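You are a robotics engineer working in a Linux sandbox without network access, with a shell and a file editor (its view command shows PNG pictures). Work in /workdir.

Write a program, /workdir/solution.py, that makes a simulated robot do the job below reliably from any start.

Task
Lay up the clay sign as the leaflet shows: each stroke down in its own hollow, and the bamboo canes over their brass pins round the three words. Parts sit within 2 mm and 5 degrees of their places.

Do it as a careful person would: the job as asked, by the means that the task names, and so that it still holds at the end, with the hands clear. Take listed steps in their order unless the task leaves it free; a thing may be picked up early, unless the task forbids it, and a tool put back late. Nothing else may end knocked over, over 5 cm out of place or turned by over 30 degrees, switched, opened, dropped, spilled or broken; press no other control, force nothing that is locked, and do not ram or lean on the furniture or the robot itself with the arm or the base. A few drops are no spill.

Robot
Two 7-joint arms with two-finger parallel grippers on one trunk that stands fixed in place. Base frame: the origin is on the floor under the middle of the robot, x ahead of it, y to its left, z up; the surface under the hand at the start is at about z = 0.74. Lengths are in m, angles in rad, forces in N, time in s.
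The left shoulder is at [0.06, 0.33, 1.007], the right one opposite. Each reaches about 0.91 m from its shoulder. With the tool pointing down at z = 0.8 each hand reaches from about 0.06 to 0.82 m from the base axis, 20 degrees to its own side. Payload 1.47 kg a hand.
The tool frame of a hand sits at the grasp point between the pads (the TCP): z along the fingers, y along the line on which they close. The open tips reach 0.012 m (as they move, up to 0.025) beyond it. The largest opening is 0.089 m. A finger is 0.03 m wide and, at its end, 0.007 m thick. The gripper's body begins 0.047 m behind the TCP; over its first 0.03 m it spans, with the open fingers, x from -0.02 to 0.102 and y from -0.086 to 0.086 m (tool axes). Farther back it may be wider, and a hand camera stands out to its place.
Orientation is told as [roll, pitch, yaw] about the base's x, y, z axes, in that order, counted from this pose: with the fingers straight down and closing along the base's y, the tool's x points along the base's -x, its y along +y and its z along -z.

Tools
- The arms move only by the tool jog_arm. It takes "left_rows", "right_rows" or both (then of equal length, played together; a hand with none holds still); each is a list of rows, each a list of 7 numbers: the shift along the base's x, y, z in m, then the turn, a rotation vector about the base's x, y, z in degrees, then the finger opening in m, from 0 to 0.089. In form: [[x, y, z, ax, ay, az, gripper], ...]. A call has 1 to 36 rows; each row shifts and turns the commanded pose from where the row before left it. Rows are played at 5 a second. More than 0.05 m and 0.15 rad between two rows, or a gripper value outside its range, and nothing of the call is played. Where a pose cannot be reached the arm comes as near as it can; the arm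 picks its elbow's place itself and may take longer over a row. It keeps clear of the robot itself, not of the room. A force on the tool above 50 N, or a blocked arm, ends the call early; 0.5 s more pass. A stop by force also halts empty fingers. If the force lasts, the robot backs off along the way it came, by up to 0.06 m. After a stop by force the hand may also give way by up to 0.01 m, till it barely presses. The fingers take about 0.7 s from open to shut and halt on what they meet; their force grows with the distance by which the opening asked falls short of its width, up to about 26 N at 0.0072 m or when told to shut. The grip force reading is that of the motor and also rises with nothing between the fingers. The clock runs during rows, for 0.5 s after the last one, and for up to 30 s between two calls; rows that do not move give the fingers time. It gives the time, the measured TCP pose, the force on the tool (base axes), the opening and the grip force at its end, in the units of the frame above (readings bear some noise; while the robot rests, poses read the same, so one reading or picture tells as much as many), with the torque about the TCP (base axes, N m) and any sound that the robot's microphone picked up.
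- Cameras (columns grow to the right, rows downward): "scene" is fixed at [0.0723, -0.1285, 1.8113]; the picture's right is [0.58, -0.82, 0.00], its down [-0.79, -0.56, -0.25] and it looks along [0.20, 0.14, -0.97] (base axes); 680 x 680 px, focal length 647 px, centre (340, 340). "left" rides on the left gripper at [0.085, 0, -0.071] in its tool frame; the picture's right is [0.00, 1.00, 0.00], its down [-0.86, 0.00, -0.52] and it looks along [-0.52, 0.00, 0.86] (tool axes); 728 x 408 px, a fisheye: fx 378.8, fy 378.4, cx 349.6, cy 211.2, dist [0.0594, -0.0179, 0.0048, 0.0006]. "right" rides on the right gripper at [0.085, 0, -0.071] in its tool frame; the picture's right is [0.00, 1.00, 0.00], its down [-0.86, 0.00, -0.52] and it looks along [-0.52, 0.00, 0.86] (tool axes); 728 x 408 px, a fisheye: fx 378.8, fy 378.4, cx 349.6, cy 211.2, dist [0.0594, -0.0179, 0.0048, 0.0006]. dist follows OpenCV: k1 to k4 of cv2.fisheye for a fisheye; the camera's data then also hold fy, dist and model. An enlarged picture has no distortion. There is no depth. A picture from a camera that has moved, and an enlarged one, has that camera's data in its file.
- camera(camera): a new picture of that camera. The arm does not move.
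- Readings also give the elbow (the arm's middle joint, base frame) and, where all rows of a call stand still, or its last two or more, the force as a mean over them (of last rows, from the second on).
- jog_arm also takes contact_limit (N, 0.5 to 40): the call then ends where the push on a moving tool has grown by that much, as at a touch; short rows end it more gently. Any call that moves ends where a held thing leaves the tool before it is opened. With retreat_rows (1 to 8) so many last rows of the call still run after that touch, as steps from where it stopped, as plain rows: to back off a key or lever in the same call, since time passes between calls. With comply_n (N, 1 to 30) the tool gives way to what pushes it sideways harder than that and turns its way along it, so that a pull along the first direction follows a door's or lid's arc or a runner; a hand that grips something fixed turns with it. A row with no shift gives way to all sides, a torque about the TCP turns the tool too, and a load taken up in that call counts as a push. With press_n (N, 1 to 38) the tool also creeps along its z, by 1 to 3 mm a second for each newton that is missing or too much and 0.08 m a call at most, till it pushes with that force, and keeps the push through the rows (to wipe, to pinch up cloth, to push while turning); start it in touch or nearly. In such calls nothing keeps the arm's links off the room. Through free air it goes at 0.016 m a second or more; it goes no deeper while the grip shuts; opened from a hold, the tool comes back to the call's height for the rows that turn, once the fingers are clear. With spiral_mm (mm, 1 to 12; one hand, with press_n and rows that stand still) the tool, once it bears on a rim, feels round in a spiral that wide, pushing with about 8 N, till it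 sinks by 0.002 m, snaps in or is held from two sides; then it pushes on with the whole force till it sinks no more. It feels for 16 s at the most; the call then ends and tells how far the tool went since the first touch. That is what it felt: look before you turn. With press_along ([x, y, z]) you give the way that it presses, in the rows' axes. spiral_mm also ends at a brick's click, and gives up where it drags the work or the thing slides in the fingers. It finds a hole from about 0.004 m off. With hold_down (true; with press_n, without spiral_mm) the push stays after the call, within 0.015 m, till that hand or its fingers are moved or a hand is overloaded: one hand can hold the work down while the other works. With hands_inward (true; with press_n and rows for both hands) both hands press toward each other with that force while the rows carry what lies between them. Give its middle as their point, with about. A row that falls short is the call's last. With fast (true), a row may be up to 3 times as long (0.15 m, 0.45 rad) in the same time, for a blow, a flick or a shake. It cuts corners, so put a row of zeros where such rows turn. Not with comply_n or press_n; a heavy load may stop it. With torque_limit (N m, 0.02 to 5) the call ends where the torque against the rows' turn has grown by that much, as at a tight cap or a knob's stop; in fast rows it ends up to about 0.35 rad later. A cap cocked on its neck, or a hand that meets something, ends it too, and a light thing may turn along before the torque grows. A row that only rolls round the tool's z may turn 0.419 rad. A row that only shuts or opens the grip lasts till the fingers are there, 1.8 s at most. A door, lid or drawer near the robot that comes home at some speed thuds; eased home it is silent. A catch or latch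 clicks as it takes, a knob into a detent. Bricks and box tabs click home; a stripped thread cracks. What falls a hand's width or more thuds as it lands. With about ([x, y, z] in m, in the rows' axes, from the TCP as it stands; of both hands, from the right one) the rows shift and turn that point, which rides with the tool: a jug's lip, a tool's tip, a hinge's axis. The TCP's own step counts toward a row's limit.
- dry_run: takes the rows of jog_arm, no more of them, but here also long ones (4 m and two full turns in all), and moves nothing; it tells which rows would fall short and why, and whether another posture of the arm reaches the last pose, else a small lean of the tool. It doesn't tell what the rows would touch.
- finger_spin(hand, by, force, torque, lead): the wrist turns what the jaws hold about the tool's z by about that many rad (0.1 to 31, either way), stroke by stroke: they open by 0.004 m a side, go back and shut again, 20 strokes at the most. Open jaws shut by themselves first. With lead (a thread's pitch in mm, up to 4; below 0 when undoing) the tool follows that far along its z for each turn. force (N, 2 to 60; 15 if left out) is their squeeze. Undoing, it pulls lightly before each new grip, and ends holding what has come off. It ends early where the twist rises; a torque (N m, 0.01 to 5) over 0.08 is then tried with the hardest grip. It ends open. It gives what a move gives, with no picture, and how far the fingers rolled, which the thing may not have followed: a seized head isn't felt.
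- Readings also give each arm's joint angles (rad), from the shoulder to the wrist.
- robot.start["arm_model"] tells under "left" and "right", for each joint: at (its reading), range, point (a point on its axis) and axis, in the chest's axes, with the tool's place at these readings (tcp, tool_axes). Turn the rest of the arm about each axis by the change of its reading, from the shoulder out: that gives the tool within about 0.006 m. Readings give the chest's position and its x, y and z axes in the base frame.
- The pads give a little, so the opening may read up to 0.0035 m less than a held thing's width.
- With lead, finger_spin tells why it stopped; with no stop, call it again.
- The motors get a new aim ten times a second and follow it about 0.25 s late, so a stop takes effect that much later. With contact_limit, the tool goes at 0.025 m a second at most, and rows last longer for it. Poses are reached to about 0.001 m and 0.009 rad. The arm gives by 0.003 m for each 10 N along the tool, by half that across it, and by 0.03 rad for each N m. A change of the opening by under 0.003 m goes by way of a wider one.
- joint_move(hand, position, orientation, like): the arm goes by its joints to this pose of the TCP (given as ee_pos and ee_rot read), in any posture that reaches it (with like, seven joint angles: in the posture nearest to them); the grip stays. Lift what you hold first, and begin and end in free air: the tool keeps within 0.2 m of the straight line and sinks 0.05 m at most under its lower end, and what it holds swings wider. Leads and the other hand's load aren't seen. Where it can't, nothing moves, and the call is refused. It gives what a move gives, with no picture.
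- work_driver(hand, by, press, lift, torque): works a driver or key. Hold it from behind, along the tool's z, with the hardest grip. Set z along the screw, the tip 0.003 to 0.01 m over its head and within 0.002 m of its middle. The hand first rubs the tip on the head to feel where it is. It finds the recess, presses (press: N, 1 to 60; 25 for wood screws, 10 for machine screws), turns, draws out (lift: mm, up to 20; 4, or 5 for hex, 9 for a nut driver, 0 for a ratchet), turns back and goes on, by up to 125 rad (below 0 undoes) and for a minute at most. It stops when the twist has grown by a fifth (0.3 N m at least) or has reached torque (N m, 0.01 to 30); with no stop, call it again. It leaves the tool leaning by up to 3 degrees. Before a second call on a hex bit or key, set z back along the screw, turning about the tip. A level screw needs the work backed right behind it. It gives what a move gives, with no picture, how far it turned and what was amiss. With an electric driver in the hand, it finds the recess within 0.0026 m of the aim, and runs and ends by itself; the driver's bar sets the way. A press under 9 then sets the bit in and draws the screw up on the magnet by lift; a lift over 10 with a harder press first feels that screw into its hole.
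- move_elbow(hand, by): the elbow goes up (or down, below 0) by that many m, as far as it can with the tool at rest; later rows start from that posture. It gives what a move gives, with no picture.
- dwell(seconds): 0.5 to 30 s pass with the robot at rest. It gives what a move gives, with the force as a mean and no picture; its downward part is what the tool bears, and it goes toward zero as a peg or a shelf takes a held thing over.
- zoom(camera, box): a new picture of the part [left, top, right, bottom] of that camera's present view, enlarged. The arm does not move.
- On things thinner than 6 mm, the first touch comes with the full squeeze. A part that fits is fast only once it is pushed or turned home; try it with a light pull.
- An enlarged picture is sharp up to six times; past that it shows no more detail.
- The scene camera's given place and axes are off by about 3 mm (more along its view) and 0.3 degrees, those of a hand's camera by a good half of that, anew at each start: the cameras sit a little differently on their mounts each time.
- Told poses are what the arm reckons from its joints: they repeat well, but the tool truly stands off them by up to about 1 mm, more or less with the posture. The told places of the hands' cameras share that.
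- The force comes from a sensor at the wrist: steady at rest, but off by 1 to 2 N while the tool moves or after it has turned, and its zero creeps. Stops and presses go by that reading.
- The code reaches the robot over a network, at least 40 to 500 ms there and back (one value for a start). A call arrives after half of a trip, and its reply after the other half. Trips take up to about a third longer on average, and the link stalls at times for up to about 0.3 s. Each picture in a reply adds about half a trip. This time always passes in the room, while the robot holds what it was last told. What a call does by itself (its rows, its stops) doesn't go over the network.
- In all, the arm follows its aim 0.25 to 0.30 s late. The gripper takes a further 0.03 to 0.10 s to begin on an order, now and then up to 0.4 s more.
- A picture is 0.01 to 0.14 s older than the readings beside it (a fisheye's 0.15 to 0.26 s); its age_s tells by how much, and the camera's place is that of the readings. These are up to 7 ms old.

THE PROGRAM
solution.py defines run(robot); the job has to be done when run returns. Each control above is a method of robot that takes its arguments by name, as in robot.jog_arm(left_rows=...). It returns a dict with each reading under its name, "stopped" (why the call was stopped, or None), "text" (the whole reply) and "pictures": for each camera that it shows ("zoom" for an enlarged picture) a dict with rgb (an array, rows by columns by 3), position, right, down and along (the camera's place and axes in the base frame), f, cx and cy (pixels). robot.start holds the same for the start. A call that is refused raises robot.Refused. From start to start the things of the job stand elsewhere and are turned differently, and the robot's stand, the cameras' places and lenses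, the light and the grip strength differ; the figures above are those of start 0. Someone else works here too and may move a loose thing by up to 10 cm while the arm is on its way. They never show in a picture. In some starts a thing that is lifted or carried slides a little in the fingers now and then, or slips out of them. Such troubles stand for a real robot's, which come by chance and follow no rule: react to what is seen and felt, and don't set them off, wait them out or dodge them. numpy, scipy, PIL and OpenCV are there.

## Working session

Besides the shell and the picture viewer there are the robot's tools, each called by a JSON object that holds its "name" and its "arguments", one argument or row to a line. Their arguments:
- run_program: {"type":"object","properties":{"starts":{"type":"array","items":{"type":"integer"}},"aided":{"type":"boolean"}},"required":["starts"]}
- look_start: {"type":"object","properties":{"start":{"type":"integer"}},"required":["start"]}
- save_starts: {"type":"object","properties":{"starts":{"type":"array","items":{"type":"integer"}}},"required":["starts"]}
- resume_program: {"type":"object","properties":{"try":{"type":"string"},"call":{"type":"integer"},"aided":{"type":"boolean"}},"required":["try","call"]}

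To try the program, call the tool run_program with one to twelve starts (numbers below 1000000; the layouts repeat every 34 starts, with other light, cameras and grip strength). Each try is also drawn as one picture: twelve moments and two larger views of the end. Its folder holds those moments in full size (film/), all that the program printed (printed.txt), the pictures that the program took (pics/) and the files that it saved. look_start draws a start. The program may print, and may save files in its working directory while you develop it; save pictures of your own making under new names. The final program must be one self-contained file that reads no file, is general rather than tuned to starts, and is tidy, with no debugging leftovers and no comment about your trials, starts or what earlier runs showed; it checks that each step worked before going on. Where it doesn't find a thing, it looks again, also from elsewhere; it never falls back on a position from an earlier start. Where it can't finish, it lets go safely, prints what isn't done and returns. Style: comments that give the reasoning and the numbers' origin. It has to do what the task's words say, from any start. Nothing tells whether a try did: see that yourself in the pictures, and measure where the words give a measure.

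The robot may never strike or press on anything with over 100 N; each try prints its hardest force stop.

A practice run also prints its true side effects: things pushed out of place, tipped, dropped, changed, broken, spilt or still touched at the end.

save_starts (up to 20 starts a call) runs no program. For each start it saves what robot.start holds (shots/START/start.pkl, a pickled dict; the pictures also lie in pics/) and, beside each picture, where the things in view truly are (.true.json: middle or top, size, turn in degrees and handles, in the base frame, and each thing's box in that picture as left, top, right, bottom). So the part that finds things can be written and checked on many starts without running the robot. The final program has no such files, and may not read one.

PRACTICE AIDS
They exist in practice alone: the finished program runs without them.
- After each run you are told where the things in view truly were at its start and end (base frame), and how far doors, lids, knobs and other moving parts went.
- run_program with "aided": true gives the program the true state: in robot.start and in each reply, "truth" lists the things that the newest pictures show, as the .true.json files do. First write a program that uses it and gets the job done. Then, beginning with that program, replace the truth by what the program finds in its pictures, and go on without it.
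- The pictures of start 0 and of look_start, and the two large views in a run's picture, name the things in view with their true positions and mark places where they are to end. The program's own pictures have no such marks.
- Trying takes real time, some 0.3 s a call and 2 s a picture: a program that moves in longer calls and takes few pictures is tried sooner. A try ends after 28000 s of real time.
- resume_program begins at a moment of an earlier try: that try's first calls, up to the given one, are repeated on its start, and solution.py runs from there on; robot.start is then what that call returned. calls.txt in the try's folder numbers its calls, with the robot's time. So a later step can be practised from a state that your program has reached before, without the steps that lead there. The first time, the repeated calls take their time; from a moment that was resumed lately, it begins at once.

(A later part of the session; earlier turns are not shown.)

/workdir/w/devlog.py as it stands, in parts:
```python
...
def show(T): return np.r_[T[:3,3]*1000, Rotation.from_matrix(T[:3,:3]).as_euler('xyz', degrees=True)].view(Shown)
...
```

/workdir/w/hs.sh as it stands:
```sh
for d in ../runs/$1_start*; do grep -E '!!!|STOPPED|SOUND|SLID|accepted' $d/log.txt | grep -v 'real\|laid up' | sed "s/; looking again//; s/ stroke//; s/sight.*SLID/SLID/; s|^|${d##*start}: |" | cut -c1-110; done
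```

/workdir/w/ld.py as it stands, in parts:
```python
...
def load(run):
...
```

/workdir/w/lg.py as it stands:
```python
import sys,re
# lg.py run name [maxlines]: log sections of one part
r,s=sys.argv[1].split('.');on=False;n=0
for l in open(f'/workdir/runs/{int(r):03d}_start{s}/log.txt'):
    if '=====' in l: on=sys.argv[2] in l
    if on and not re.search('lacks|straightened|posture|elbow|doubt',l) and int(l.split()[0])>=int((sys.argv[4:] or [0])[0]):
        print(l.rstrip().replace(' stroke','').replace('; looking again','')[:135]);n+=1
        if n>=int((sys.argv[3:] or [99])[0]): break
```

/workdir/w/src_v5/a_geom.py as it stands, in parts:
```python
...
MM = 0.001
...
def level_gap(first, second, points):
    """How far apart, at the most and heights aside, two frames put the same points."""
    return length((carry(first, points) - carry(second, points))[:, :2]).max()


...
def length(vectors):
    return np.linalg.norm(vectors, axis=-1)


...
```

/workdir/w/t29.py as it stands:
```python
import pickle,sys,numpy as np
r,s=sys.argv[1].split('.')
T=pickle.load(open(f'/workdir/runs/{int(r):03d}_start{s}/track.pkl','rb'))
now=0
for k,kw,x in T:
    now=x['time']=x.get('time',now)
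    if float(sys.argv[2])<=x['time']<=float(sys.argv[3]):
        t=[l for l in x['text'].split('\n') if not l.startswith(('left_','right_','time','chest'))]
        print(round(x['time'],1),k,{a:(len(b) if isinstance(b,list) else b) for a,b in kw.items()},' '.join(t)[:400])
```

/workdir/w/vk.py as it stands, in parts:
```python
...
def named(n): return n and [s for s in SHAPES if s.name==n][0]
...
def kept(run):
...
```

{"name": "run_program", "arguments": {
  "starts": [20401,20409,20411,20414,20416,20421,20422,20424,20426,20429,20430,20433]
}}

```text
start 20401: the program ran to its end; ended at 685 s after 402 calls; force stops 0; side effects: none; picture: runs/021_start20401/film.png
truly, at the start (base frame, m): three-square sign middle [0.544, 0.135, 0.756], turned -89.0 degrees; long straight green stroke middle [0.565, 0.491, 0.753], turned 88.0 degrees; angled green stroke middle [0.752, 0.442, 0.747], turned 38.0 degrees; short straight green stroke middle [0.484, 0.394, 0.753], turned 143.0 degrees; hooked blue stroke middle [0.433, -0.165, 0.754], turned -100.0 degrees; angled blue stroke middle [0.639, 0.377, 0.751], turned 103.0 degrees; short blue stroke middle [0.428, -0.303, 0.745], turned 172.0 degrees; curved blue stroke middle [0.561, 0.408, 0.753], turned 49.0 degrees; drop red stroke middle [0.421, -0.054, 0.754], turned 118.0 degrees; short red stroke middle [0.341, 0.416, 0.753], turned 118.0 degrees; long curved red stroke middle [0.581, -0.169, 0.754], turned -125.0 degrees; curved red stroke middle [0.329, -0.178, 0.754], turned -77.0 degrees; short bamboo cane middle [0.446, 0.506, 0.753], turned -99.0 degrees; short bamboo cane middle [0.41, 0.11, 0.754], turned -90.0 degrees; short bamboo cane middle [0.54, -0.321, 0.747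], turned -180.0 degrees; short bamboo cane middle [0.362, -0.118, 0.754], turned 1.0 degrees
truly, at the end (base frame, m): three-square sign middle [0.544, 0.135, 0.756], turned -89.0 degrees; long straight green stroke middle [0.552, 0.261, 0.76], turned 91.0 degrees; angled green stroke middle [0.53, 0.267, 0.76], turned -89.0 degrees; short straight green stroke middle [0.531, 0.225, 0.76], turned 91.0 degrees; hooked blue stroke middle [0.544, 0.14, 0.76], turned -89.0 degrees; angled blue stroke middle [0.542, 0.16, 0.76], turned -90.0 degrees; short blue stroke middle [0.567, 0.109, 0.76], turned -87.0 degrees; curved blue stroke middle [0.531, 0.106, 0.76], turned -90.0 degrees; drop red stroke middle [0.557, 0.038, 0.76], turned -88.0 degrees; short red stroke middle [0.567, -0.022, 0.76], turned -89.0 degrees; long curved red stroke middle [0.548, 0.027, 0.76], turned -89.0 degrees; curved red stroke middle [0.525, -0.017, 0.76], turned -89.0 degrees; short bamboo cane middle [0.541, 0.324, 0.76], turned -179.0 degrees; short bamboo cane middle [0.543, 0.198, 0.76], turned 1.0 degrees; short bamboo cane middle [0.548, -0.055, 0.761], turned -179.0 degrees; short bamboo cane middle [0.546, 0.072, 0.76], turned 1.0 degrees
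real 771 cpu 59 pictures 112
The sign is laid up.

start 20409: the program ran to its end; ended at 1000 s after 486 calls; force stops 0; side effects: none; picture: runs/021_start20409/film.png
truly, at the start (base frame, m): three-square sign middle [0.675, 0.11, 0.756], turned -90.0 degrees; long straight green stroke middle [0.657, 0.401, 0.753], turned 28.0 degrees; angled green stroke middle [0.562, 0.38, 0.753], turned 151.0 degrees; short straight green stroke middle [0.752, 0.407, 0.753], turned 2.0 degrees; hooked blue stroke middle [0.571, -0.125, 0.754], turned -84.0 degrees; angled blue stroke middle [0.459, 0.423, 0.753], turned -152.0 degrees; short blue stroke middle [0.606, -0.328, 0.747], turned 136.0 degrees; curved blue stroke middle [0.736, 0.522, 0.748], turned -164.0 degrees; drop red stroke middle [0.535, -0.261, 0.754], turned 177.0 degrees; short red stroke middle [0.456, 0.351, 0.753], turned -35.0 degrees; long curved red stroke middle [0.73, -0.169, 0.754], turned -125.0 degrees; curved red stroke middle [0.605, -0.226, 0.754], turned 18.0 degrees; short bamboo cane middle [0.56, 0.255, 0.753], turned -90.0 degrees; short bamboo cane middle [0.56, 0.11, 0.754], turned -90.0 degrees; short bamboo cane middle [0.413, -0.155, 0.746], turned -82.0 degrees; short bamboo cane middle [0.459, -0.288, 0.754], turned -64.0 degrees
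truly, at the end (base frame, m): three-square sign middle [0.676, 0.11, 0.756], turned -90.0 degrees; long straight green stroke middle [0.686, 0.236, 0.76], turned -90.0 degrees; angled green stroke middle [0.664, 0.243, 0.76], turned -90.0 degrees; short straight green stroke middle [0.664, 0.201, 0.76], turned -90.0 degrees; hooked blue stroke middle [0.675, 0.115, 0.76], turned -90.0 degrees; angled blue stroke middle [0.674, 0.136, 0.76], turned -90.0 degrees; short blue stroke middle [0.699, 0.085, 0.76], turned -90.0 degrees; curved blue stroke middle [0.662, 0.081, 0.76], turned -91.0 degrees; drop red stroke middle [0.687, 0.014, 0.761], turned -90.0 degrees; short red stroke middle [0.696, -0.046, 0.761], turned -90.0 degrees; long curved red stroke middle [0.678, 0.002, 0.761], turned -90.0 degrees; curved red stroke middle [0.653, -0.041, 0.761], turned -90.0 degrees; short bamboo cane middle [0.676, 0.299, 0.76], turned 180.0 degrees; short bamboo cane middle [0.677, 0.173, 0.76], turned 0.0 degrees; short bamboo cane middle [0.676, 0.047, 0.761], turned -1.0 degrees; short bamboo cane middle [0.676, -0.079, 0.761], turned 180.0 degrees
real 982 cpu 65 pictures 131
The sign is laid up.

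start 20411: the program ran to its end; ended at 649 s after 372 calls; force stops 0; side effects: none; picture: runs/021_start20411/film.png
truly, at the start (base frame, m): three-square sign middle [0.525, 0.11, 0.756], turned -90.0 degrees; long straight green stroke middle [0.293, 0.388, 0.753], turned -175.0 degrees; angled green stroke middle [0.489, 0.379, 0.753], turned -55.0 degrees; short straight green stroke middle [0.409, 0.473, 0.753], turned 112.0 degrees; hooked blue stroke middle [0.434, -0.149, 0.754], turned -60.0 degrees; angled blue stroke middle [0.366, 0.404, 0.753], turned 1.0 degrees; short blue stroke middle [0.53, -0.247, 0.754], turned -65.0 degrees; curved blue stroke middle [0.636, 0.425, 0.751], turned 61.0 degrees; drop red stroke middle [0.271, -0.091, 0.747], turned -120.0 degrees; short red stroke middle [0.555, 0.497, 0.753], turned 76.0 degrees; long curved red stroke middle [0.58, -0.169, 0.754], turned -125.0 degrees; curved red stroke middle [0.448, -0.246, 0.754], turned -74.0 degrees; short bamboo cane middle [0.41, 0.255, 0.753], turned -90.0 degrees; short bamboo cane middle [0.41, 0.11, 0.753], turned -90.0 degrees; short bamboo cane middle [0.401, -0.282, 0.754], turned 87.0 degrees; short bamboo cane middle [0.33, -0.196, 0.754], turned 114.0 degrees
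truly, at the end (base frame, m): three-square sign middle [0.526, 0.11, 0.756], turned -90.0 degrees; long straight green stroke middle [0.536, 0.236, 0.76], turned 90.0 degrees; angled green stroke middle [0.514, 0.243, 0.76], turned -90.0 degrees; short straight green stroke middle [0.514, 0.201, 0.76], turned 90.0 degrees; hooked blue stroke middle [0.525, 0.115, 0.76], turned -90.0 degrees; angled blue stroke middle [0.524, 0.136, 0.76], turned -91.0 degrees; short blue stroke middle [0.548, 0.083, 0.76], turned -89.0 degrees; curved blue stroke middle [0.512, 0.081, 0.76], turned -89.0 degrees; drop red stroke middle [0.536, 0.012, 0.76], turned -90.0 degrees; short red stroke middle [0.546, -0.047, 0.761], turned -92.0 degrees; long curved red stroke middle [0.528, 0.002, 0.76], turned -90.0 degrees; curved red stroke middle [0.502, -0.042, 0.761], turned -90.0 degrees; short bamboo cane middle [0.526, 0.299, 0.76], turned 0.0 degrees; short bamboo cane middle [0.526, 0.173, 0.76], turned 0.0 degrees; short bamboo cane middle [0.526, -0.079, 0.761], turned 0.0 degrees; short bamboo cane middle [0.526, 0.046, 0.76], turned -180.0 degrees
real 790 cpu 51 pictures 107
The sign is laid up.

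start 20414: the program ran to its end; ended at 741 s after 450 calls; force stops 0; side effects: none; picture: runs/021_start20414/film.png
truly, at the start (base frame, m): three-square sign middle [0.675, 0.01, 0.756], turned -90.0 degrees; long straight green stroke middle [0.68, 0.413, 0.752], turned -1.0 degrees; angled green stroke middle [0.458, 0.277, 0.753], turned -90.0 degrees; short straight green stroke middle [0.63, 0.315, 0.753], turned -138.0 degrees; hooked blue stroke middle [0.547, -0.249, 0.753], turned -14.0 degrees; angled blue stroke middle [0.573, 0.375, 0.753], turned 2.0 degrees; short blue stroke middle [0.496, -0.379, 0.753], turned 12.0 degrees; curved blue stroke middle [0.49, 0.404, 0.753], turned 36.0 degrees; drop red stroke middle [0.417, -0.141, 0.747], turned -119.0 degrees; short red stroke middle [0.787, 0.343, 0.751], turned 151.0 degrees; long curved red stroke middle [0.611, -0.393, 0.753], turned 106.0 degrees; curved red stroke middle [0.674, -0.261, 0.753], turned -69.0 degrees; short bamboo cane middle [0.547, 0.27, 0.753], turned -145.0 degrees; short bamboo cane middle [0.56, 0.01, 0.753], turned -90.0 degrees; short bamboo cane middle [0.56, -0.135, 0.753], turned -90.0 degrees; short bamboo cane middle [0.457, -0.305, 0.753], turned -90.0 degrees
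truly, at the end (base frame, m): three-square sign middle [0.677, 0.01, 0.755], turned -90.0 degrees; long straight green stroke middle [0.687, 0.136, 0.76], turned -90.0 degrees; angled green stroke middle [0.665, 0.143, 0.76], turned -90.0 degrees; short straight green stroke middle [0.664, 0.101, 0.76], turned -91.0 degrees; hooked blue stroke middle [0.675, 0.014, 0.76], turned -90.0 degrees; angled blue stroke middle [0.674, 0.035, 0.76], turned -90.0 degrees; short blue stroke middle [0.698, -0.016, 0.76], turned -90.0 degrees; curved blue stroke middle [0.663, -0.019, 0.76], turned -90.0 degrees; drop red stroke middle [0.686, -0.087, 0.76], turned -90.0 degrees; short red stroke middle [0.696, -0.147, 0.76], turned 9.0 degrees; long curved red stroke middle [0.678, -0.098, 0.76], turned -90.0 degrees; curved red stroke middle [0.652, -0.142, 0.76], turned -90.0 degrees; short bamboo cane middle [0.677, 0.199, 0.76], turned 180.0 degrees; short bamboo cane middle [0.676, 0.072, 0.76], turned 0.0 degrees; short bamboo cane middle [0.676, -0.054, 0.76], turned 180.0 degrees; short bamboo cane middle [0.676, -0.179, 0.76], turned 0.0 degrees
real 892 cpu 58 pictures 123
The sign is laid up.

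start 20416: the program ran to its end; ended at 823 s after 463 calls; force stops 0; side effects: none; picture: runs/021_start20416/film.png
truly, at the start (base frame, m): three-square sign middle [0.525, 0.21, 0.756], turned -90.0 degrees; long straight green stroke middle [0.466, 0.542, 0.753], turned -107.0 degrees; angled green stroke middle [0.419, 0.476, 0.753], turned 41.0 degrees; short straight green stroke middle [0.278, 0.356, 0.751], turned 156.0 degrees; hooked blue stroke middle [0.315, -0.092, 0.753], turned -143.0 degrees; angled blue stroke middle [0.278, 0.467, 0.751], turned 4.0 degrees; short blue stroke middle [0.485, -0.169, 0.753], turned 144.0 degrees; curved blue stroke middle [0.614, 0.548, 0.753], turned 170.0 degrees; drop red stroke middle [0.46, -0.084, 0.753], turned -10.0 degrees; short red stroke middle [0.527, 0.54, 0.753], turned 93.0 degrees; long curved red stroke middle [0.58, -0.069, 0.753], turned -125.0 degrees; curved red stroke middle [0.49, -0.242, 0.747], turned -149.0 degrees; short bamboo cane middle [0.41, 0.355, 0.753], turned -90.0 degrees; short bamboo cane middle [0.29, 0.176, 0.753], turned -88.0 degrees; short bamboo cane middle [0.41, 0.065, 0.753], turned -90.0 degrees; short bamboo cane middle [0.338, -0.2, 0.752], turned 56.0 degrees
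truly, at the end (base frame, m): three-square sign middle [0.527, 0.21, 0.756], turned -90.0 degrees; long straight green stroke middle [0.537, 0.336, 0.76], turned -90.0 degrees; angled green stroke middle [0.515, 0.342, 0.76], turned -90.0 degrees; short straight green stroke middle [0.514, 0.301, 0.76], turned 90.0 degrees; hooked blue stroke middle [0.526, 0.214, 0.76], turned -89.0 degrees; angled blue stroke middle [0.525, 0.235, 0.76], turned -91.0 degrees; short blue stroke middle [0.55, 0.184, 0.76], turned -89.0 degrees; curved blue stroke middle [0.513, 0.181, 0.76], turned -89.0 degrees; drop red stroke middle [0.538, 0.113, 0.76], turned -89.0 degrees; short red stroke middle [0.547, 0.054, 0.76], turned -90.0 degrees; long curved red stroke middle [0.529, 0.102, 0.76], turned -90.0 degrees; curved red stroke middle [0.504, 0.058, 0.76], turned -90.0 degrees; short bamboo cane middle [0.526, 0.399, 0.76], turned 1.0 degrees; short bamboo cane middle [0.527, 0.147, 0.76], turned -180.0 degrees; short bamboo cane middle [0.527, 0.273, 0.76], turned 0.0 degrees; short bamboo cane middle [0.528, 0.021, 0.76], turned 0.0 degrees
real 958 cpu 75 pictures 129
The sign is laid up.

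start 20421: the program ran to its end; ended at 689 s after 401 calls; force stops 0; side effects: none; picture: runs/021_start20421/film.png
truly, at the start (base frame, m): three-square sign middle [0.475, 0.16, 0.756], turned -90.0 degrees; long straight green stroke middle [0.473, 0.458, 0.753], turned -163.0 degrees; angled green stroke middle [0.455, 0.574, 0.751], turned 88.0 degrees; short straight green stroke middle [0.617, 0.447, 0.747], turned -130.0 degrees; hooked blue stroke middle [0.412, -0.113, 0.754], turned 129.0 degrees; angled blue stroke middle [0.354, 0.41, 0.753], turned -159.0 degrees; short blue stroke middle [0.511, -0.202, 0.754], turned -102.0 degrees; curved blue stroke middle [0.631, 0.552, 0.747], turned 172.0 degrees; drop red stroke middle [0.364, -0.257, 0.744], turned -151.0 degrees; short red stroke middle [0.344, 0.516, 0.753], turned -102.0 degrees; long curved red stroke middle [0.444, -0.231, 0.754], turned -4.0 degrees; curved red stroke middle [0.357, -0.199, 0.754], turned -95.0 degrees; short bamboo cane middle [0.36, 0.305, 0.753], turned -90.0 degrees; short bamboo cane middle [0.36, 0.16, 0.753], turned -90.0 degrees; short bamboo cane middle [0.36, 0.015, 0.753], turned -90.0 degrees; short bamboo cane middle [0.256, -0.112, 0.753], turned 124.0 degrees
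truly, at the end (base frame, m): three-square sign middle [0.478, 0.159, 0.756], turned -90.0 degrees; long straight green stroke middle [0.487, 0.286, 0.76], turned -90.0 degrees; angled green stroke middle [0.466, 0.293, 0.76], turned -90.0 degrees; short straight green stroke middle [0.465, 0.25, 0.76], turned 90.0 degrees; hooked blue stroke middle [0.477, 0.164, 0.76], turned -90.0 degrees; angled blue stroke middle [0.475, 0.185, 0.76], turned -91.0 degrees; short blue stroke middle [0.5, 0.133, 0.76], turned -90.0 degrees; curved blue stroke middle [0.463, 0.13, 0.76], turned -90.0 degrees; drop red stroke middle [0.489, 0.062, 0.76], turned -90.0 degrees; short red stroke middle [0.497, 0.003, 0.76], turned -90.0 degrees; long curved red stroke middle [0.48, 0.051, 0.76], turned -90.0 degrees; curved red stroke middle [0.455, 0.007, 0.76], turned -90.0 degrees; short bamboo cane middle [0.478, 0.348, 0.76], turned 0.0 degrees; short bamboo cane middle [0.477, 0.222, 0.76], turned 0.0 degrees; short bamboo cane middle [0.477, 0.097, 0.76], turned 0.0 degrees; short bamboo cane middle [0.478, -0.029, 0.76], turned -180.0 degrees
real 916 cpu 59 pictures 114
The sign is laid up.

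start 20422: the program ran to its end; ended at 852 s after 411 calls; force stops 0; side effects: none; picture: runs/021_start20422/film.png
truly, at the start (base frame, m): three-square sign middle [0.525, 0.16, 0.756], turned -90.0 degrees; long straight green stroke middle [0.622, 0.421, 0.753], turned 98.0 degrees; angled green stroke middle [0.515, 0.474, 0.753], turned 172.0 degrees; short straight green stroke middle [0.788, 0.444, 0.747], turned 108.0 degrees; hooked blue stroke middle [0.46, -0.148, 0.753], turned 114.0 degrees; angled blue stroke middle [0.416, 0.543, 0.753], turned 91.0 degrees; short blue stroke middle [0.423, -0.255, 0.745], turned -173.0 degrees; curved blue stroke middle [0.605, 0.484, 0.753], turned 53.0 degrees; drop red stroke middle [0.507, -0.239, 0.753], turned -171.0 degrees; short red stroke middle [0.315, 0.448, 0.753], turned 31.0 degrees; long curved red stroke middle [0.58, -0.119, 0.753], turned -125.0 degrees; curved red stroke middle [0.299, -0.257, 0.75], turned 142.0 degrees; short bamboo cane middle [0.362, 0.44, 0.753], turned -93.0 degrees; short bamboo cane middle [0.41, 0.16, 0.753], turned -90.0 degrees; short bamboo cane middle [0.41, 0.015, 0.753], turned -90.0 degrees; short bamboo cane middle [0.35, -0.225, 0.753], turned 93.0 degrees
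truly, at the end (base frame, m): three-square sign middle [0.525, 0.16, 0.756], turned -90.0 degrees; long straight green stroke middle [0.535, 0.286, 0.76], turned 90.0 degrees; angled green stroke middle [0.513, 0.293, 0.76], turned -90.0 degrees; short straight green stroke middle [0.513, 0.251, 0.76], turned -90.0 degrees; hooked blue stroke middle [0.524, 0.165, 0.76], turned -90.0 degrees; angled blue stroke middle [0.523, 0.186, 0.76], turned -90.0 degrees; short blue stroke middle [0.547, 0.134, 0.76], turned -89.0 degrees; curved blue stroke middle [0.51, 0.132, 0.76], turned -90.0 degrees; drop red stroke middle [0.535, 0.063, 0.76], turned -89.0 degrees; short red stroke middle [0.544, 0.003, 0.761], turned -90.0 degrees; long curved red stroke middle [0.526, 0.052, 0.761], turned -90.0 degrees; curved red stroke middle [0.501, 0.008, 0.761], turned -90.0 degrees; short bamboo cane middle [0.526, 0.348, 0.76], turned 180.0 degrees; short bamboo cane middle [0.525, 0.223, 0.76], turned 0.0 degrees; short bamboo cane middle [0.525, 0.097, 0.76], turned 0.0 degrees; short bamboo cane middle [0.524, -0.029, 0.761], turned 0.0 degrees
real 900 cpu 47 pictures 112
The sign is laid up.

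start 20424: the program ran to its end; ended at 867 s after 492 calls; force stops 0; side effects: none; picture: runs/021_start20424/film.png
truly, at the start (base frame, m): three-square sign middle [0.525, 0.21, 0.756], turned -90.0 degrees; long straight green stroke middle [0.383, 0.553, 0.753], turned 90.0 degrees; angled green stroke middle [0.554, 0.507, 0.753], turned -108.0 degrees; short straight green stroke middle [0.722, 0.458, 0.747], turned -49.0 degrees; hooked blue stroke middle [0.464, -0.086, 0.753], turned 87.0 degrees; angled blue stroke middle [0.299, 0.557, 0.753], turned -170.0 degrees; short blue stroke middle [0.42, -0.205, 0.747], turned -89.0 degrees; curved blue stroke middle [0.463, 0.578, 0.753], turned -137.0 degrees; drop red stroke middle [0.47, -0.205, 0.747], turned 0.0 degrees; short red stroke middle [0.399, 0.626, 0.745], turned 0.0 degrees; long curved red stroke middle [0.58, -0.069, 0.753], turned -125.0 degrees; curved red stroke middle [0.344, -0.211, 0.747], turned 176.0 degrees; short bamboo cane middle [0.276, 0.388, 0.751], turned -100.0 degrees; short bamboo cane middle [0.41, 0.21, 0.753], turned -90.0 degrees; short bamboo cane middle [0.404, -0.025, 0.753], turned 13.0 degrees; short bamboo cane middle [0.264, -0.09, 0.746], turned -98.0 degrees
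truly, at the end (base frame, m): three-square sign middle [0.526, 0.209, 0.756], turned -90.0 degrees; long straight green stroke middle [0.536, 0.336, 0.76], turned 90.0 degrees; angled green stroke middle [0.514, 0.343, 0.76], turned -90.0 degrees; short straight green stroke middle [0.513, 0.3, 0.76], turned -90.0 degrees; hooked blue stroke middle [0.524, 0.215, 0.76], turned -90.0 degrees; angled blue stroke middle [0.524, 0.235, 0.76], turned -90.0 degrees; short blue stroke middle [0.548, 0.183, 0.76], turned -90.0 degrees; curved blue stroke middle [0.512, 0.18, 0.76], turned -90.0 degrees; drop red stroke middle [0.536, 0.113, 0.76], turned -89.0 degrees; short red stroke middle [0.546, 0.052, 0.76], turned -90.0 degrees; long curved red stroke middle [0.528, 0.102, 0.76], turned -90.0 degrees; curved red stroke middle [0.503, 0.058, 0.76], turned -90.0 degrees; short bamboo cane middle [0.526, 0.273, 0.76], turned 180.0 degrees; short bamboo cane middle [0.526, 0.399, 0.76], turned 0.0 degrees; short bamboo cane middle [0.525, 0.147, 0.76], turned -1.0 degrees; short bamboo cane middle [0.526, 0.021, 0.76], turned 0.0 degrees
real 985 cpu 67 pictures 136
The sign is laid up.

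start 20426: the program ran to its end; ended at 617 s after 387 calls; force stops 0; side effects: none; picture: runs/021_start20426/film.png
truly, at the start (base frame, m): three-square sign middle [0.475, 0.11, 0.756], turned -90.0 degrees; long straight green stroke middle [0.627, 0.397, 0.747], turned -73.0 degrees; angled green stroke middle [0.606, 0.47, 0.75], turned -147.0 degrees; short straight green stroke middle [0.328, 0.415, 0.753], turned -106.0 degrees; hooked blue stroke middle [0.36, -0.166, 0.753], turned -94.0 degrees; angled blue stroke middle [0.404, 0.505, 0.754], turned -8.0 degrees; short blue stroke middle [0.394, -0.314, 0.747], turned -99.0 degrees; curved blue stroke middle [0.547, 0.39, 0.753], turned 133.0 degrees; drop red stroke middle [0.256, -0.215, 0.753], turned -31.0 degrees; short red stroke middle [0.25, 0.504, 0.753], turned 16.0 degrees; long curved red stroke middle [0.53, -0.17, 0.753], turned -125.0 degrees; curved red stroke middle [0.341, -0.315, 0.748], turned 30.0 degrees; short bamboo cane middle [0.36, 0.255, 0.753], turned -90.0 degrees; short bamboo cane middle [0.36, 0.11, 0.753], turned -90.0 degrees; short bamboo cane middle [0.288, -0.166, 0.753], turned 91.0 degrees; short bamboo cane middle [0.436, -0.246, 0.753], turned -166.0 degrees
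truly, at the end (base frame, m): three-square sign middle [0.477, 0.11, 0.756], turned -90.0 degrees; long straight green stroke middle [0.487, 0.236, 0.76], turned -90.0 degrees; angled green stroke middle [0.465, 0.243, 0.76], turned -90.0 degrees; short straight green stroke middle [0.465, 0.201, 0.76], turned -90.0 degrees; hooked blue stroke middle [0.476, 0.115, 0.76], turned -90.0 degrees; angled blue stroke middle [0.475, 0.136, 0.76], turned -90.0 degrees; short blue stroke middle [0.499, 0.084, 0.76], turned -89.0 degrees; curved blue stroke middle [0.463, 0.081, 0.76], turned -89.0 degrees; drop red stroke middle [0.487, 0.013, 0.76], turned -90.0 degrees; short red stroke middle [0.497, -0.047, 0.761], turned -90.0 degrees; long curved red stroke middle [0.479, 0.002, 0.76], turned -89.0 degrees; curved red stroke middle [0.454, -0.042, 0.761], turned -90.0 degrees; short bamboo cane middle [0.477, 0.299, 0.76], turned 1.0 degrees; short bamboo cane middle [0.477, 0.173, 0.76], turned 0.0 degrees; short bamboo cane middle [0.478, 0.047, 0.76], turned -180.0 degrees; short bamboo cane middle [0.478, -0.08, 0.761], turned -180.0 degrees
real 817 cpu 53 pictures 107
The sign is laid up.

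start 20429: the program ran to its end; ended at 804 s after 460 calls; force stops 0; side effects: none; picture: runs/021_start20429/film.png
truly, at the start (base frame, m): three-square sign middle [0.575, 0.11, 0.756], turned -90.0 degrees; long straight green stroke middle [0.557, 0.485, 0.753], turned -81.0 degrees; angled green stroke middle [0.538, 0.369, 0.753], turned 46.0 degrees; short straight green stroke middle [0.624, 0.417, 0.753], turned 95.0 degrees; hooked blue stroke middle [0.425, -0.297, 0.752], turned -73.0 degrees; angled blue stroke middle [0.393, 0.476, 0.753], turned -97.0 degrees; short blue stroke middle [0.402, -0.193, 0.753], turned 47.0 degrees; curved blue stroke middle [0.741, 0.39, 0.747], turned 66.0 degrees; drop red stroke middle [0.491, -0.216, 0.753], turned 95.0 degrees; short red stroke middle [0.389, 0.411, 0.753], turned -6.0 degrees; long curved red stroke middle [0.63, -0.169, 0.753], turned -125.0 degrees; curved red stroke middle [0.607, -0.308, 0.749], turned 39.0 degrees; short bamboo cane middle [0.321, 0.24, 0.746], turned 93.0 degrees; short bamboo cane middle [0.473, 0.269, 0.753], turned -96.0 degrees; short bamboo cane middle [0.46, -0.035, 0.753], turned -90.0 degrees; short bamboo cane middle [0.381, -0.146, 0.753], turned 176.0 degrees
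truly, at the end (base frame, m): three-square sign middle [0.576, 0.11, 0.756], turned -90.0 degrees; long straight green stroke middle [0.585, 0.236, 0.76], turned -90.0 degrees; angled green stroke middle [0.564, 0.242, 0.76], turned -90.0 degrees; short straight green stroke middle [0.563, 0.2, 0.76], turned 90.0 degrees; hooked blue stroke middle [0.575, 0.114, 0.76], turned -90.0 degrees; angled blue stroke middle [0.574, 0.135, 0.76], turned -90.0 degrees; short blue stroke middle [0.599, 0.084, 0.761], turned -90.0 degrees; curved blue stroke middle [0.562, 0.081, 0.761], turned -88.0 degrees; drop red stroke middle [0.586, 0.012, 0.761], turned -90.0 degrees; short red stroke middle [0.596, -0.047, 0.761], turned -90.0 degrees; long curved red stroke middle [0.578, 0.001, 0.761], turned -90.0 degrees; curved red stroke middle [0.554, -0.041, 0.761], turned -90.0 degrees; short bamboo cane middle [0.577, -0.08, 0.761], turned -180.0 degrees; short bamboo cane middle [0.576, 0.298, 0.76], turned 0.0 degrees; short bamboo cane middle [0.576, 0.172, 0.76], turned 0.0 degrees; short bamboo cane middle [0.576, 0.046, 0.761], turned -180.0 degrees
real 955 cpu 73 pictures 123
The sign is laid up.

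start 20430: the program ran to its end; ended at 658 s after 365 calls; force stops 0; side effects: none; picture: runs/021_start20430/film.png
truly, at the start (base frame, m): three-square sign middle [0.575, 0.11, 0.756], turned -90.0 degrees; long straight green stroke middle [0.575, 0.45, 0.753], turned -164.0 degrees; angled green stroke middle [0.55, 0.357, 0.753], turned -171.0 degrees; short straight green stroke middle [0.658, 0.382, 0.753], turned 26.0 degrees; hooked blue stroke middle [0.47, -0.218, 0.754], turned -116.0 degrees; angled blue stroke middle [0.463, 0.455, 0.753], turned -33.0 degrees; short blue stroke middle [0.412, -0.113, 0.754], turned -83.0 degrees; curved blue stroke middle [0.761, 0.466, 0.747], turned 165.0 degrees; drop red stroke middle [0.321, -0.037, 0.747], turned -107.0 degrees; short red stroke middle [0.366, 0.387, 0.753], turned 106.0 degrees; long curved red stroke middle [0.63, -0.169, 0.754], turned -125.0 degrees; curved red stroke middle [0.537, -0.132, 0.754], turned -171.0 degrees; short bamboo cane middle [0.46, 0.255, 0.753], turned -90.0 degrees; short bamboo cane middle [0.46, 0.11, 0.753], turned -90.0 degrees; short bamboo cane middle [0.46, -0.035, 0.753], turned -90.0 degrees; short bamboo cane middle [0.357, -0.205, 0.754], turned -90.0 degrees
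truly, at the end (base frame, m): three-square sign middle [0.576, 0.109, 0.756], turned -90.0 degrees; long straight green stroke middle [0.587, 0.235, 0.76], turned 90.0 degrees; angled green stroke middle [0.564, 0.243, 0.76], turned -90.0 degrees; short straight green stroke middle [0.564, 0.2, 0.76], turned 90.0 degrees; hooked blue stroke middle [0.575, 0.114, 0.76], turned -90.0 degrees; angled blue stroke middle [0.574, 0.135, 0.76], turned -90.0 degrees; short blue stroke middle [0.597, 0.083, 0.76], turned -90.0 degrees; curved blue stroke middle [0.562, 0.081, 0.76], turned -90.0 degrees; drop red stroke middle [0.585, 0.012, 0.76], turned -90.0 degrees; short red stroke middle [0.595, -0.047, 0.76], turned -90.0 degrees; long curved red stroke middle [0.577, 0.002, 0.76], turned -90.0 degrees; curved red stroke middle [0.553, -0.042, 0.76], turned -91.0 degrees; short bamboo cane middle [0.577, 0.298, 0.76], turned 180.0 degrees; short bamboo cane middle [0.576, 0.173, 0.76], turned 0.0 degrees; short bamboo cane middle [0.576, 0.046, 0.76], turned 0.0 degrees; short bamboo cane middle [0.575, -0.079, 0.76], turned 0.0 degrees
real 852 cpu 48 pictures 101
The sign is laid up.

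start 20433: the program ran to its end; ended at 697 s after 412 calls; force stops 0; side effects: none; picture: runs/021_start20433/film.png
truly, at the start (base frame, m): three-square sign middle [0.475, 0.11, 0.756], turned -90.0 degrees; long straight green stroke middle [0.482, 0.361, 0.753], turned -95.0 degrees; angled green stroke middle [0.359, 0.372, 0.753], turned -82.0 degrees; short straight green stroke middle [0.704, 0.458, 0.747], turned -21.0 degrees; hooked blue stroke middle [0.361, -0.213, 0.753], turned -69.0 degrees; angled blue stroke middle [0.49, 0.445, 0.753], turned 25.0 degrees; short blue stroke middle [0.351, -0.132, 0.753], turned 140.0 degrees; curved blue stroke middle [0.586, 0.382, 0.751], turned 84.0 degrees; drop red stroke middle [0.356, -0.268, 0.753], turned -18.0 degrees; short red stroke middle [0.236, 0.315, 0.753], turned -131.0 degrees; long curved red stroke middle [0.468, -0.288, 0.753], turned 112.0 degrees; curved red stroke middle [0.237, -0.216, 0.753], turned 36.0 degrees; short bamboo cane middle [0.36, 0.255, 0.753], turned -90.0 degrees; short bamboo cane middle [0.36, 0.11, 0.753], turned -90.0 degrees; short bamboo cane middle [0.36, -0.035, 0.753], turned -90.0 degrees; short bamboo cane middle [0.264, -0.303, 0.752], turned -35.0 degrees
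truly, at the end (base frame, m): three-square sign middle [0.474, 0.11, 0.756], turned -90.0 degrees; long straight green stroke middle [0.484, 0.236, 0.76], turned -90.0 degrees; angled green stroke middle [0.463, 0.243, 0.76], turned -90.0 degrees; short straight green stroke middle [0.462, 0.201, 0.76], turned -90.0 degrees; hooked blue stroke middle [0.473, 0.115, 0.76], turned -90.0 degrees; angled blue stroke middle [0.472, 0.136, 0.76], turned -91.0 degrees; short blue stroke middle [0.497, 0.083, 0.76], turned -89.0 degrees; curved blue stroke middle [0.46, 0.081, 0.76], turned -89.0 degrees; drop red stroke middle [0.485, 0.013, 0.76], turned -90.0 degrees; short red stroke middle [0.494, -0.047, 0.76], turned -90.0 degrees; long curved red stroke middle [0.476, 0.002, 0.76], turned -90.0 degrees; curved red stroke middle [0.45, -0.041, 0.76], turned -90.0 degrees; short bamboo cane middle [0.475, 0.299, 0.76], turned 0.0 degrees; short bamboo cane middle [0.475, 0.173, 0.76], turned 0.0 degrees; short bamboo cane middle [0.474, 0.047, 0.76], turned 0.0 degrees; short bamboo cane middle [0.474, -0.079, 0.76], turned 180.0 degrees
real 765 cpu 52 pictures 115
The sign is laid up.
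```

```bash
cd /workdir/w; export OMP_NUM_THREADS=1 OPENBLAS_NUM_THREADS=1; sh hs.sh 021 | cut -c1-170; grep -n "found short red" ../runs/021_start20414/log.txt; python lg.py 21.20414 'short red' 40 | cut -c1-200; cat > t39.py <<'E'
from vk import *
for k in kept(sys.argv[1]):
    if k['shape'] and sys.argv[2] in k['shape'].name: print(k['n'],k['tag'],k['time'],show(k['pose']).round())
E
python t39.py 21.20414 'short red'
```

```text
20401: 670 accepted
20401: 681 accepted
20409: 436 !!! short blue: the left arm fell short
20416: 211 SLID moved [0.5 0.1 1.4 0 2.8 -0.4]  #45
20416: 611 !!! short cane: something is in the fingers' way
20416: 638 !!! short cane: something is in the fingers' way
20422: 335 SLID moved [2.3 0 -0.2 0 3.2 -0.7]  #56
20422: 450 SLID moved [-1 1 0.7 0 0.4 -6]  #66
20424: 124 !!! short green: it isn't where it was
20424: 592 !!! short cane: it isn't where it was
20429: 252 !!! hooked blue: it slipped out of the fingers
20433: 401 !!! drop red: it isn't where it was
352 ===== short red try 0
361 inspect 0.98 ROLLED 18.3 free 1.5/1.0 flat 1.4 by 9  [795.1 338.2 746.9 90 43.9 -154.2]  #75
361 plan left w14.0 c1.42 spin154 [0.3 34 0 -90 0 43.9]
366 inspect 0.96 free 2.1/2.2 flat 2.2 by 1  [795.3 338.6 747.3 90 43.9 -154.2]  #77
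366 plan left w14.0 c1.41 spin154 [0.5 33.8 0 -90 0 43.9]
372 closed 14.1 of 14.0 [0.1 -0.4 -0.5 0.2 -0.4 0]
373 meeting [513.3 0 802.5 35.9 29.3 -34.5] [-10.1 -9.5 23.2 0 0 43.9] 45.77457638519496 309.9441809292666
388 inspect 1.00 free 0.2/44.7 flat 0.0 by 2  [513.3 -0.8 801.2 35.2 29.6 -34.2]  #79
394 closed 9.9 of 9.8 [0.6 -0.3 -0.3 0 0.1 -0.2]
398 set down at [672 -236 752.4 0 0 -58.6]
421 ===== short red try 0
429 inspect 1.00 free 0.5/0.5 flat 0.6 by 2  [671.4 -236.2 753.4 0 0 -60.3]  #81
429 plan right w12.4 c0.98 spin194 [5.4 5.3 23.2 0 0 -124.8]
435 closed 12.8 of 12.4 [0.9 -0.1 -0.1 -0.2 0.4 0.3]
438 sight s0.98/151 p1.00/52 0.1 0.1 moved [0.4 0.1 0 0 0 -0.7]  #82
443 tap  short 0.3 [0.2 -0.2 -0.3 -0.1 -0.1 0]
448 in place? short red p0.93/60 gap 0.1 #83
27 recognise 38.2 [789. 343. 751.   5. -10. 152.]
75 inspect 361.4 [ 795.  338.  747.   90.   44. -154.]
77 inspect 365.6 [ 795.  339.  747.   90.   44. -154.]
79 inspect 387.6 [513.  -1. 801.  35.  30. -34.]
81 inspect 428.6 [ 671. -236.  753.   -0.   -0.  -60.]
82 sight 438.2 [ 694. -147.  792.   -0.    0.  -90.]
83 seated 447.9 [ 692. -147.  760.   -0.   -0.  -90.]
123 seated 735.5 [ 698. -147.  761.   -0.   -0.  -90.]
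```

```bash
cd /workdir/w; export OMP_NUM_THREADS=1 OPENBLAS_NUM_THREADS=1; awk '$1>=395 && $1<=470' ../runs/021_start20409/log.txt | cut -c1-200; echo; awk '$1>=585 && $1<=690' ../runs/021_start20416/log.txt | cut -c1-170; echo; awk '$1>=655' ../runs/021_start20401/log.txt | cut -c1-170; grep -c "BARE" ../runs/021*/log.txt | tr '\n' ' ' | sed 's/..\/runs\/021_start//g'; grep -h TIGHT ../runs/021*/log.txt | wc -l
```

```text
403 ===== short blue stroke try 0
416 inspect 0.93 free 1.9/1.8 flat 2.4 by 2  [562.4 3.6 751 0 0 60.6]  #73
416 plan left w12.3 c1.04 spin52 [4.7 4.9 23.2 0 0 -145.4]
425 closed 12.8 of 12.3 [-0.5 -0.5 -0.3 0 0.2 0]
434 sight s0.89/216 p1.00/24 1.4 1.2 moved [-0.3 0.1 0 0 0 0]  #74
436 [700.8 79.6 793.1 179.9 0.1 -55.4] [703.7 84.5 797 -180 -0.2 -55.3] [ 0.3  1.   0.2  1.1 -0.2  1.1 -0.5]
436 !!! short blue stroke: the left arm fell short; looking again
438 set down at [564 4 753.5 0 0 -119.9]
450 ===== short blue stroke try 1
455 inspect 0.89 free 3.7/1.1 flat 4.0 by 1  [564.4 3.4 751.8 0 0 -121.2]  #76
455 plan left w12.3 c1.09 spin233 [6.4 6 23.2 0 0 -145.4]
463 closed 12.8 of 12.3 [0.1 0 0 0.4 -0.1 0.4]
467 sight s0.91/219 p1.00/13 1.3 0.8 moved [-0.1 0 0 0 0 0]  #77

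590 inspect 0.93 free 2.7/0.1 flat 2.7 by 4  [291.8 174.5 753.2 0 0 -87.7]  #93
590 plan right w12.0 c0.97 TIGHT spin155 [-44.4 0 21.2 0 0 0]
596 inspect 0.92 free 2.8/0.2 flat 2.8 by 1  [292.3 174.4 753.3 0 0 -87.7]  #95
596 plan right w12.0 c0.20 spin153 [0 0 21.2 0 0 0]
603 inspect 0.92 free 2.7/0.1 flat 2.7 by 0  [291.9 174.6 753.2 0 0 -87.7]  #97
603 plan right w12.0 c0.69 TIGHT spin154 [-27.7 0 21.2 0 0 0]
611 !!! short cane: something is in the fingers' way; looking again
621 lacks [] #99
621 ===== short cane try 1
631 inspect 0.94 free 2.4/0.2 flat 2.6 by 2  [291.4 174.9 753 0 0 92.3]  #101
631 plan left w12.0 c0.39 TIGHT spin56 [11.1 0 21.2 0 0 -180]
638 !!! short cane: something is in the fingers' way; looking again
643 lacks [] #103
643 ===== short cane try 2
655 inspect 0.91 free 2.8/0.3 flat 2.9 by 2  [292 174.5 753.3 0 0 92.3]  #105
655 plan right w12.0 c0.89 TIGHT spin155 [38.8 0 21.2 0 0 -180]
662 inspect 0.93 free 2.7/0.4 flat 2.7 by 0  [291.8 174.6 753.6 0 0 92.3]  #107
662 plan right w12.0 c0.20 spin153 [0 0 21.2 0 0 -180]
668 inspect 0.93 free 2.7/0.1 flat 2.7 by 0  [291.9 174.5 753.4 0 0 92.3]  #109
668 plan right w12.0 c0.97 TIGHT spin155 [44.4 0 21.2 0 0 -180]
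678 closed 12.2 of 12.0 [0 0 0.2 0.1 0.1 -0.2]
683 sight s0.94/320 p0.95/81 2.2 2.3 moved [0 0.1 0 0 0 -0.1]  #110
690 tap  short 2.6 [0.1 -0.3 -2.6 0 -0.1 -0.1]

664 in place? angled green stroke p0.90/94 gap 2.2 #106
664 in place? long green stroke p1.00/54 gap 1.5 #106
664 in place? short green stroke p0.88/56 gap 1.8 #106
664 in place? curved blue stroke p0.84/73 gap 1.9 #106
664 in place? short blue stroke p0.85/59 gap 1.5 #106
664 ===== angled green stroke try 0
670 inspect 0.92 free 2.0/0.5 flat 2.4 by 1  [520.2 277.2 760.4 0 0 -88.9]  #108
670 accepted
670 ===== curved blue stroke try 0
681 inspect 0.83 free 5.7/0.3 flat 5.5 by 0  [529.7 106.1 761 0 0 -89.7]  #111
681 accepted
685 !!! real 771 cpu 59 pictures 112
685 !!! The sign is laid up.
20401/log.txt:0 20409/log.txt:0 20411/log.txt:0 20414/log.txt:0 20416/log.txt:0 20421/log.txt:0 20422/log.txt:0 20424/log.txt:0 20426/log.txt:0 20429/log.txt:0 20430/log.txt:0 20433/log.txt:0 5
```

```bash
cd /workdir/w; export OMP_NUM_THREADS=1 OPENBLAS_NUM_THREADS=1; python t29.py 21.20409 425 438 | cut -c1-220; cat > t40.py <<'E'
from vk import *
for r in sys.argv[1:]:
  for d in sorted(glob.glob(f'/workdir/runs/{int(r):03d}_*')):
    K=[k for k in pickle.load(open(d+'/kept.pkl','rb')) if k['tag']=='seated']
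    g=lambda k:level_gap(k['prior'],k['pose'],named(k['shape']).marks)/MM
    F=K[-17:];print(d[-12:],f"final max {max(map(g,F)):.1f} med {np.median(list(map(g,F))):.1f} z {F[0]['sign'][2,3]*1000:.1f} | close max {max(map(g,K[:-17])):.1f} z",np.array([k['sign'][2,3]*1000-754.2 for k in K[:-17]]).round(1)[[0,4,8,11,12,13,14,15,16]])
E
python t40.py 14 21
```

```text
426.4 jog_arm {'left_rows': 4} left joints allow a turn about the tool's z of: [5.934, -1.396]
431.8 jog_arm {'left_rows': 21} left joints allow a turn about the tool's z of: [2.793, -3.665]
433.5 move_elbow {'hand': 'left', 'by': 0.3} left hand out of reach, approached as far as the arm can: row 1
433.5 zoom {'camera': 'left', 'box': 4} 1.61 times; it has an f, cx and cy of its own
436.5 jog_arm {'left_rows': 5} left joints allow a turn about the tool's z of: [2.793, -3.84]
/014_start10 final max 1.8 med 0.7 z 753.6 | close max 1.0 z [-0.1 -0.  -0.1 -0.7 -0.3  0.2  0.1 -0.1 -0.6]
/014_start17 final max 1.6 med 0.7 z 753.2 | close max 1.2 z [-1.8 -1.7 -0.3 -1.6 -1.3 -1.6 -1.7 -0.3 -1. ]
/014_start18 final max 1.9 med 0.8 z 754.1 | close max 0.9 z [-0.1 -1.4 -0.5 -0.9 -1.  -0.3 -0.1 -0.3 -0.1]
s/014_start2 final max 1.6 med 0.5 z 753.2 | close max 1.3 z [-1.  -0.9 -0.2 -1.2 -0.7 -0.5  0.1  0.2 -1. ]
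/014_start20 final max 1.6 med 0.6 z 752.6 | close max 1.1 z [-1.6 -1.4 -0.1 -1.3 -1.  -1.  -1.2 -1.5 -1.6]
/014_start25 final max 2.2 med 0.8 z 753.7 | close max 1.2 z [ 0.7 -0.6  1.  -0.4  1.2 -0.3 -0.6 -0.4 -0.5]
/014_start28 final max 1.4 med 0.8 z 754.6 | close max 1.1 z [ 0.1 -1.  -0.9 -0.   0.5  0.2  0.7  0.6  0.4]
s/014_start3 final max 1.5 med 0.9 z 753.1 | close max 1.3 z [-1.2  0.  -0.3 -1.1 -0.5 -0.8 -0.5 -0.4 -1.1]
/014_start31 final max 1.8 med 0.8 z 752.8 | close max 1.5 z [-1.3 -1.1 -0.3 -1.1 -0.9 -0.6 -0.6 -1.1 -1.4]
/014_start32 final max 1.9 med 0.8 z 754.4 | close max 1.2 z [ 0.4 -0.6  0.3 -0.   0.4 -0.2  0.8  0.1  0.2]
s/014_start5 final max 1.4 med 0.8 z 754.0 | close max 1.1 z [-0.9 -1.1  0.1 -0.8 -0.7 -0.3 -0.1  0.  -0.2]
s/014_start8 final max 1.8 med 0.7 z 753.2 | close max 1.0 z [-0.6 -0.8 -0.5 -0.9 -1.1  0.2  0.4 -0.3 -1. ]
1_start20401 final max 2.2 med 0.9 z 754.1 | close max 0.9 z [-0.4 -0.2 -0.6 -0.4 -0.1  0.1 -0.1  0.3 -0.1]
1_start20409 final max 1.9 med 1.0 z 753.3 | close max 1.2 z [-2.2 -2.4 -0.7 -1.9 -2.  -2.3 -0.4 -1.9 -0.9]
1_start20411 final max 1.7 med 0.6 z 753.5 | close max 1.2 z [-1.7 -0.9 -0.8 -1.  -1.4 -1.  -0.7 -0.4 -0.7]
1_start20414 final max 1.7 med 1.0 z 754.3 | close max 1.0 z [ 0.4 -1.6 -0.8 -0.3 -0.5 -1.4 -0.6 -0.2  0.1]
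1_start20416 final max 1.3 med 0.5 z 752.9 | close max 1.0 z [-1.2 -1.2 -0.6 -1.4 -1.2 -0.5 -0.4 -1.2 -1.3]
1_start20421 final max 1.0 med 0.7 z 753.2 | close max 1.0 z [-0.7 -1.2  0.1 -0.7 -0.6 -0.1  0.  -0.5 -1. ]
1_start20422 final max 1.8 med 0.9 z 754.3 | close max 1.0 z [-0.7 -0.5  0.4 -0.7 -0.8 -0.1 -0.2 -0.4  0.1]
1_start20424 final max 2.3 med 0.9 z 752.7 | close max 1.3 z [-0.1 -1.1  0.4  0.1 -1.3 -1.5 -0.6 -0.7 -1.5]
1_start20426 final max 1.8 med 1.0 z 754.5 | close max 1.1 z [-1.5 -1.   0.6 -1.2 -1.7 -0.8  0.2 -0.4  0.3]
1_start20429 final max 1.9 med 0.9 z 753.9 | close max 1.1 z [-1.  -0.5  0.1 -1.1 -0.6 -0.  -1.1 -0.8 -0.3]
1_start20430 final max 1.5 med 0.8 z 754.6 | close max 1.0 z [-0.2 -1.1 -0.6 -0.4 -0.8 -0.7 -0.2  0.2  0.4]
1_start20433 final max 1.9 med 1.0 z 754.5 | close max 1.3 z [-0.9 -0.9 -0.7 -1.1 -1.1 -0.8 -0.5 -1.   0.3]
```

```bash
cd /workdir/w; export OMP_NUM_THREADS=1 OPENBLAS_NUM_THREADS=1; cat > t41.py <<'E'
from vk import *
D=[]
for r in sys.argv[1:]:
  for d in sorted(glob.glob(f'/workdir/runs/{int(r):03d}_*')):
    T=pickle.load(open(d+'/track.pkl','rb'))
    for i,(k,kw,rep) in enumerate(T):
        if k in('move_elbow','joint_move'):
            h=kw['hand'];p=lambda j:np.array(T[j][2][h+'_ee_pos']);e=(p(i)-p(i-1))/MM;D.append(length(e))
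            if length(e)>1.2:
                j=next(j for j in range(i+1,len(T)) if h+'_rows' in T[j][1]) if any(h+'_rows' in t[1] for t in T[i+1:]) else None
                print(d[-10:],k,rep['time'],e,'next error',j and (p(j)-p(i)-np.array(T[j][1][h+'_rows'])[:,:3].sum(0))/MM,np.array(T[i-1][2][h+'_joint angles']).round(1),'reach' in rep['text'])
print(len(D),np.percentile(D,[50,90,99]))
E
python t41.py 13 14 16 21 | cut -c1-190 | tail -25
```

```text
Traceback (most recent call last):
  File "/workdir/w/t41.py", line 8, in <module>
    h=kw['hand'];p=lambda j:np.array(T[j][2][h+'_ee_pos']);e=(p(i)-p(i-1))/MM;D.append(length(e))
                                                                   ~^^^^^
  File "/workdir/w/t41.py", line 8, in <lambda>
    h=kw['hand'];p=lambda j:np.array(T[j][2][h+'_ee_pos']);e=(p(i)-p(i-1))/MM;D.append(length(e))
                                     ~~~~~~~^^^^^^^^^^^^^
KeyError: 'left_ee_pos'
```

```bash
cd /workdir/w; export OMP_NUM_THREADS=1 OPENBLAS_NUM_THREADS=1; sed -i "s|T=pickle.load(open(d+'/track.pkl','rb'))|T=[t for t in pickle.load(open(d+'/track.pkl','rb')) if 'left_ee_pos' in t[2]]|" t41.py; python t41.py 13 14 16 21 | cut -c1-190 | tail -25
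```

```text
start20409 move_elbow 433.5 [3.  4.8 3.7] next error [-2.9  -4.89 -3.92] [ 0.1  1.   0.6  1.  -0.6  1.2 -0.4] True
start20414 move_elbow 263.0 [ 1.1 -1.5  0.1] next error [-0.66  1.36 -0.05] [ 0.7  1.2 -0.7  0.7  0.6  1.3  1. ] True
start20424 move_elbow 422.8 [-0.2  0.1  1.3] next error [ 0.14 -0.03 -0.22] [ 0.   0.4 -0.9  2.1  0.3  1.  -0.6] True
start20433 move_elbow 232.3 [0.5 0.1 1.1] next error [-0.42  0.07 -0.42] [ 0.1  0.4  0.8  2.2 -0.4  0.7 -1.8] True
479 [0.3  0.71 1.17]
```

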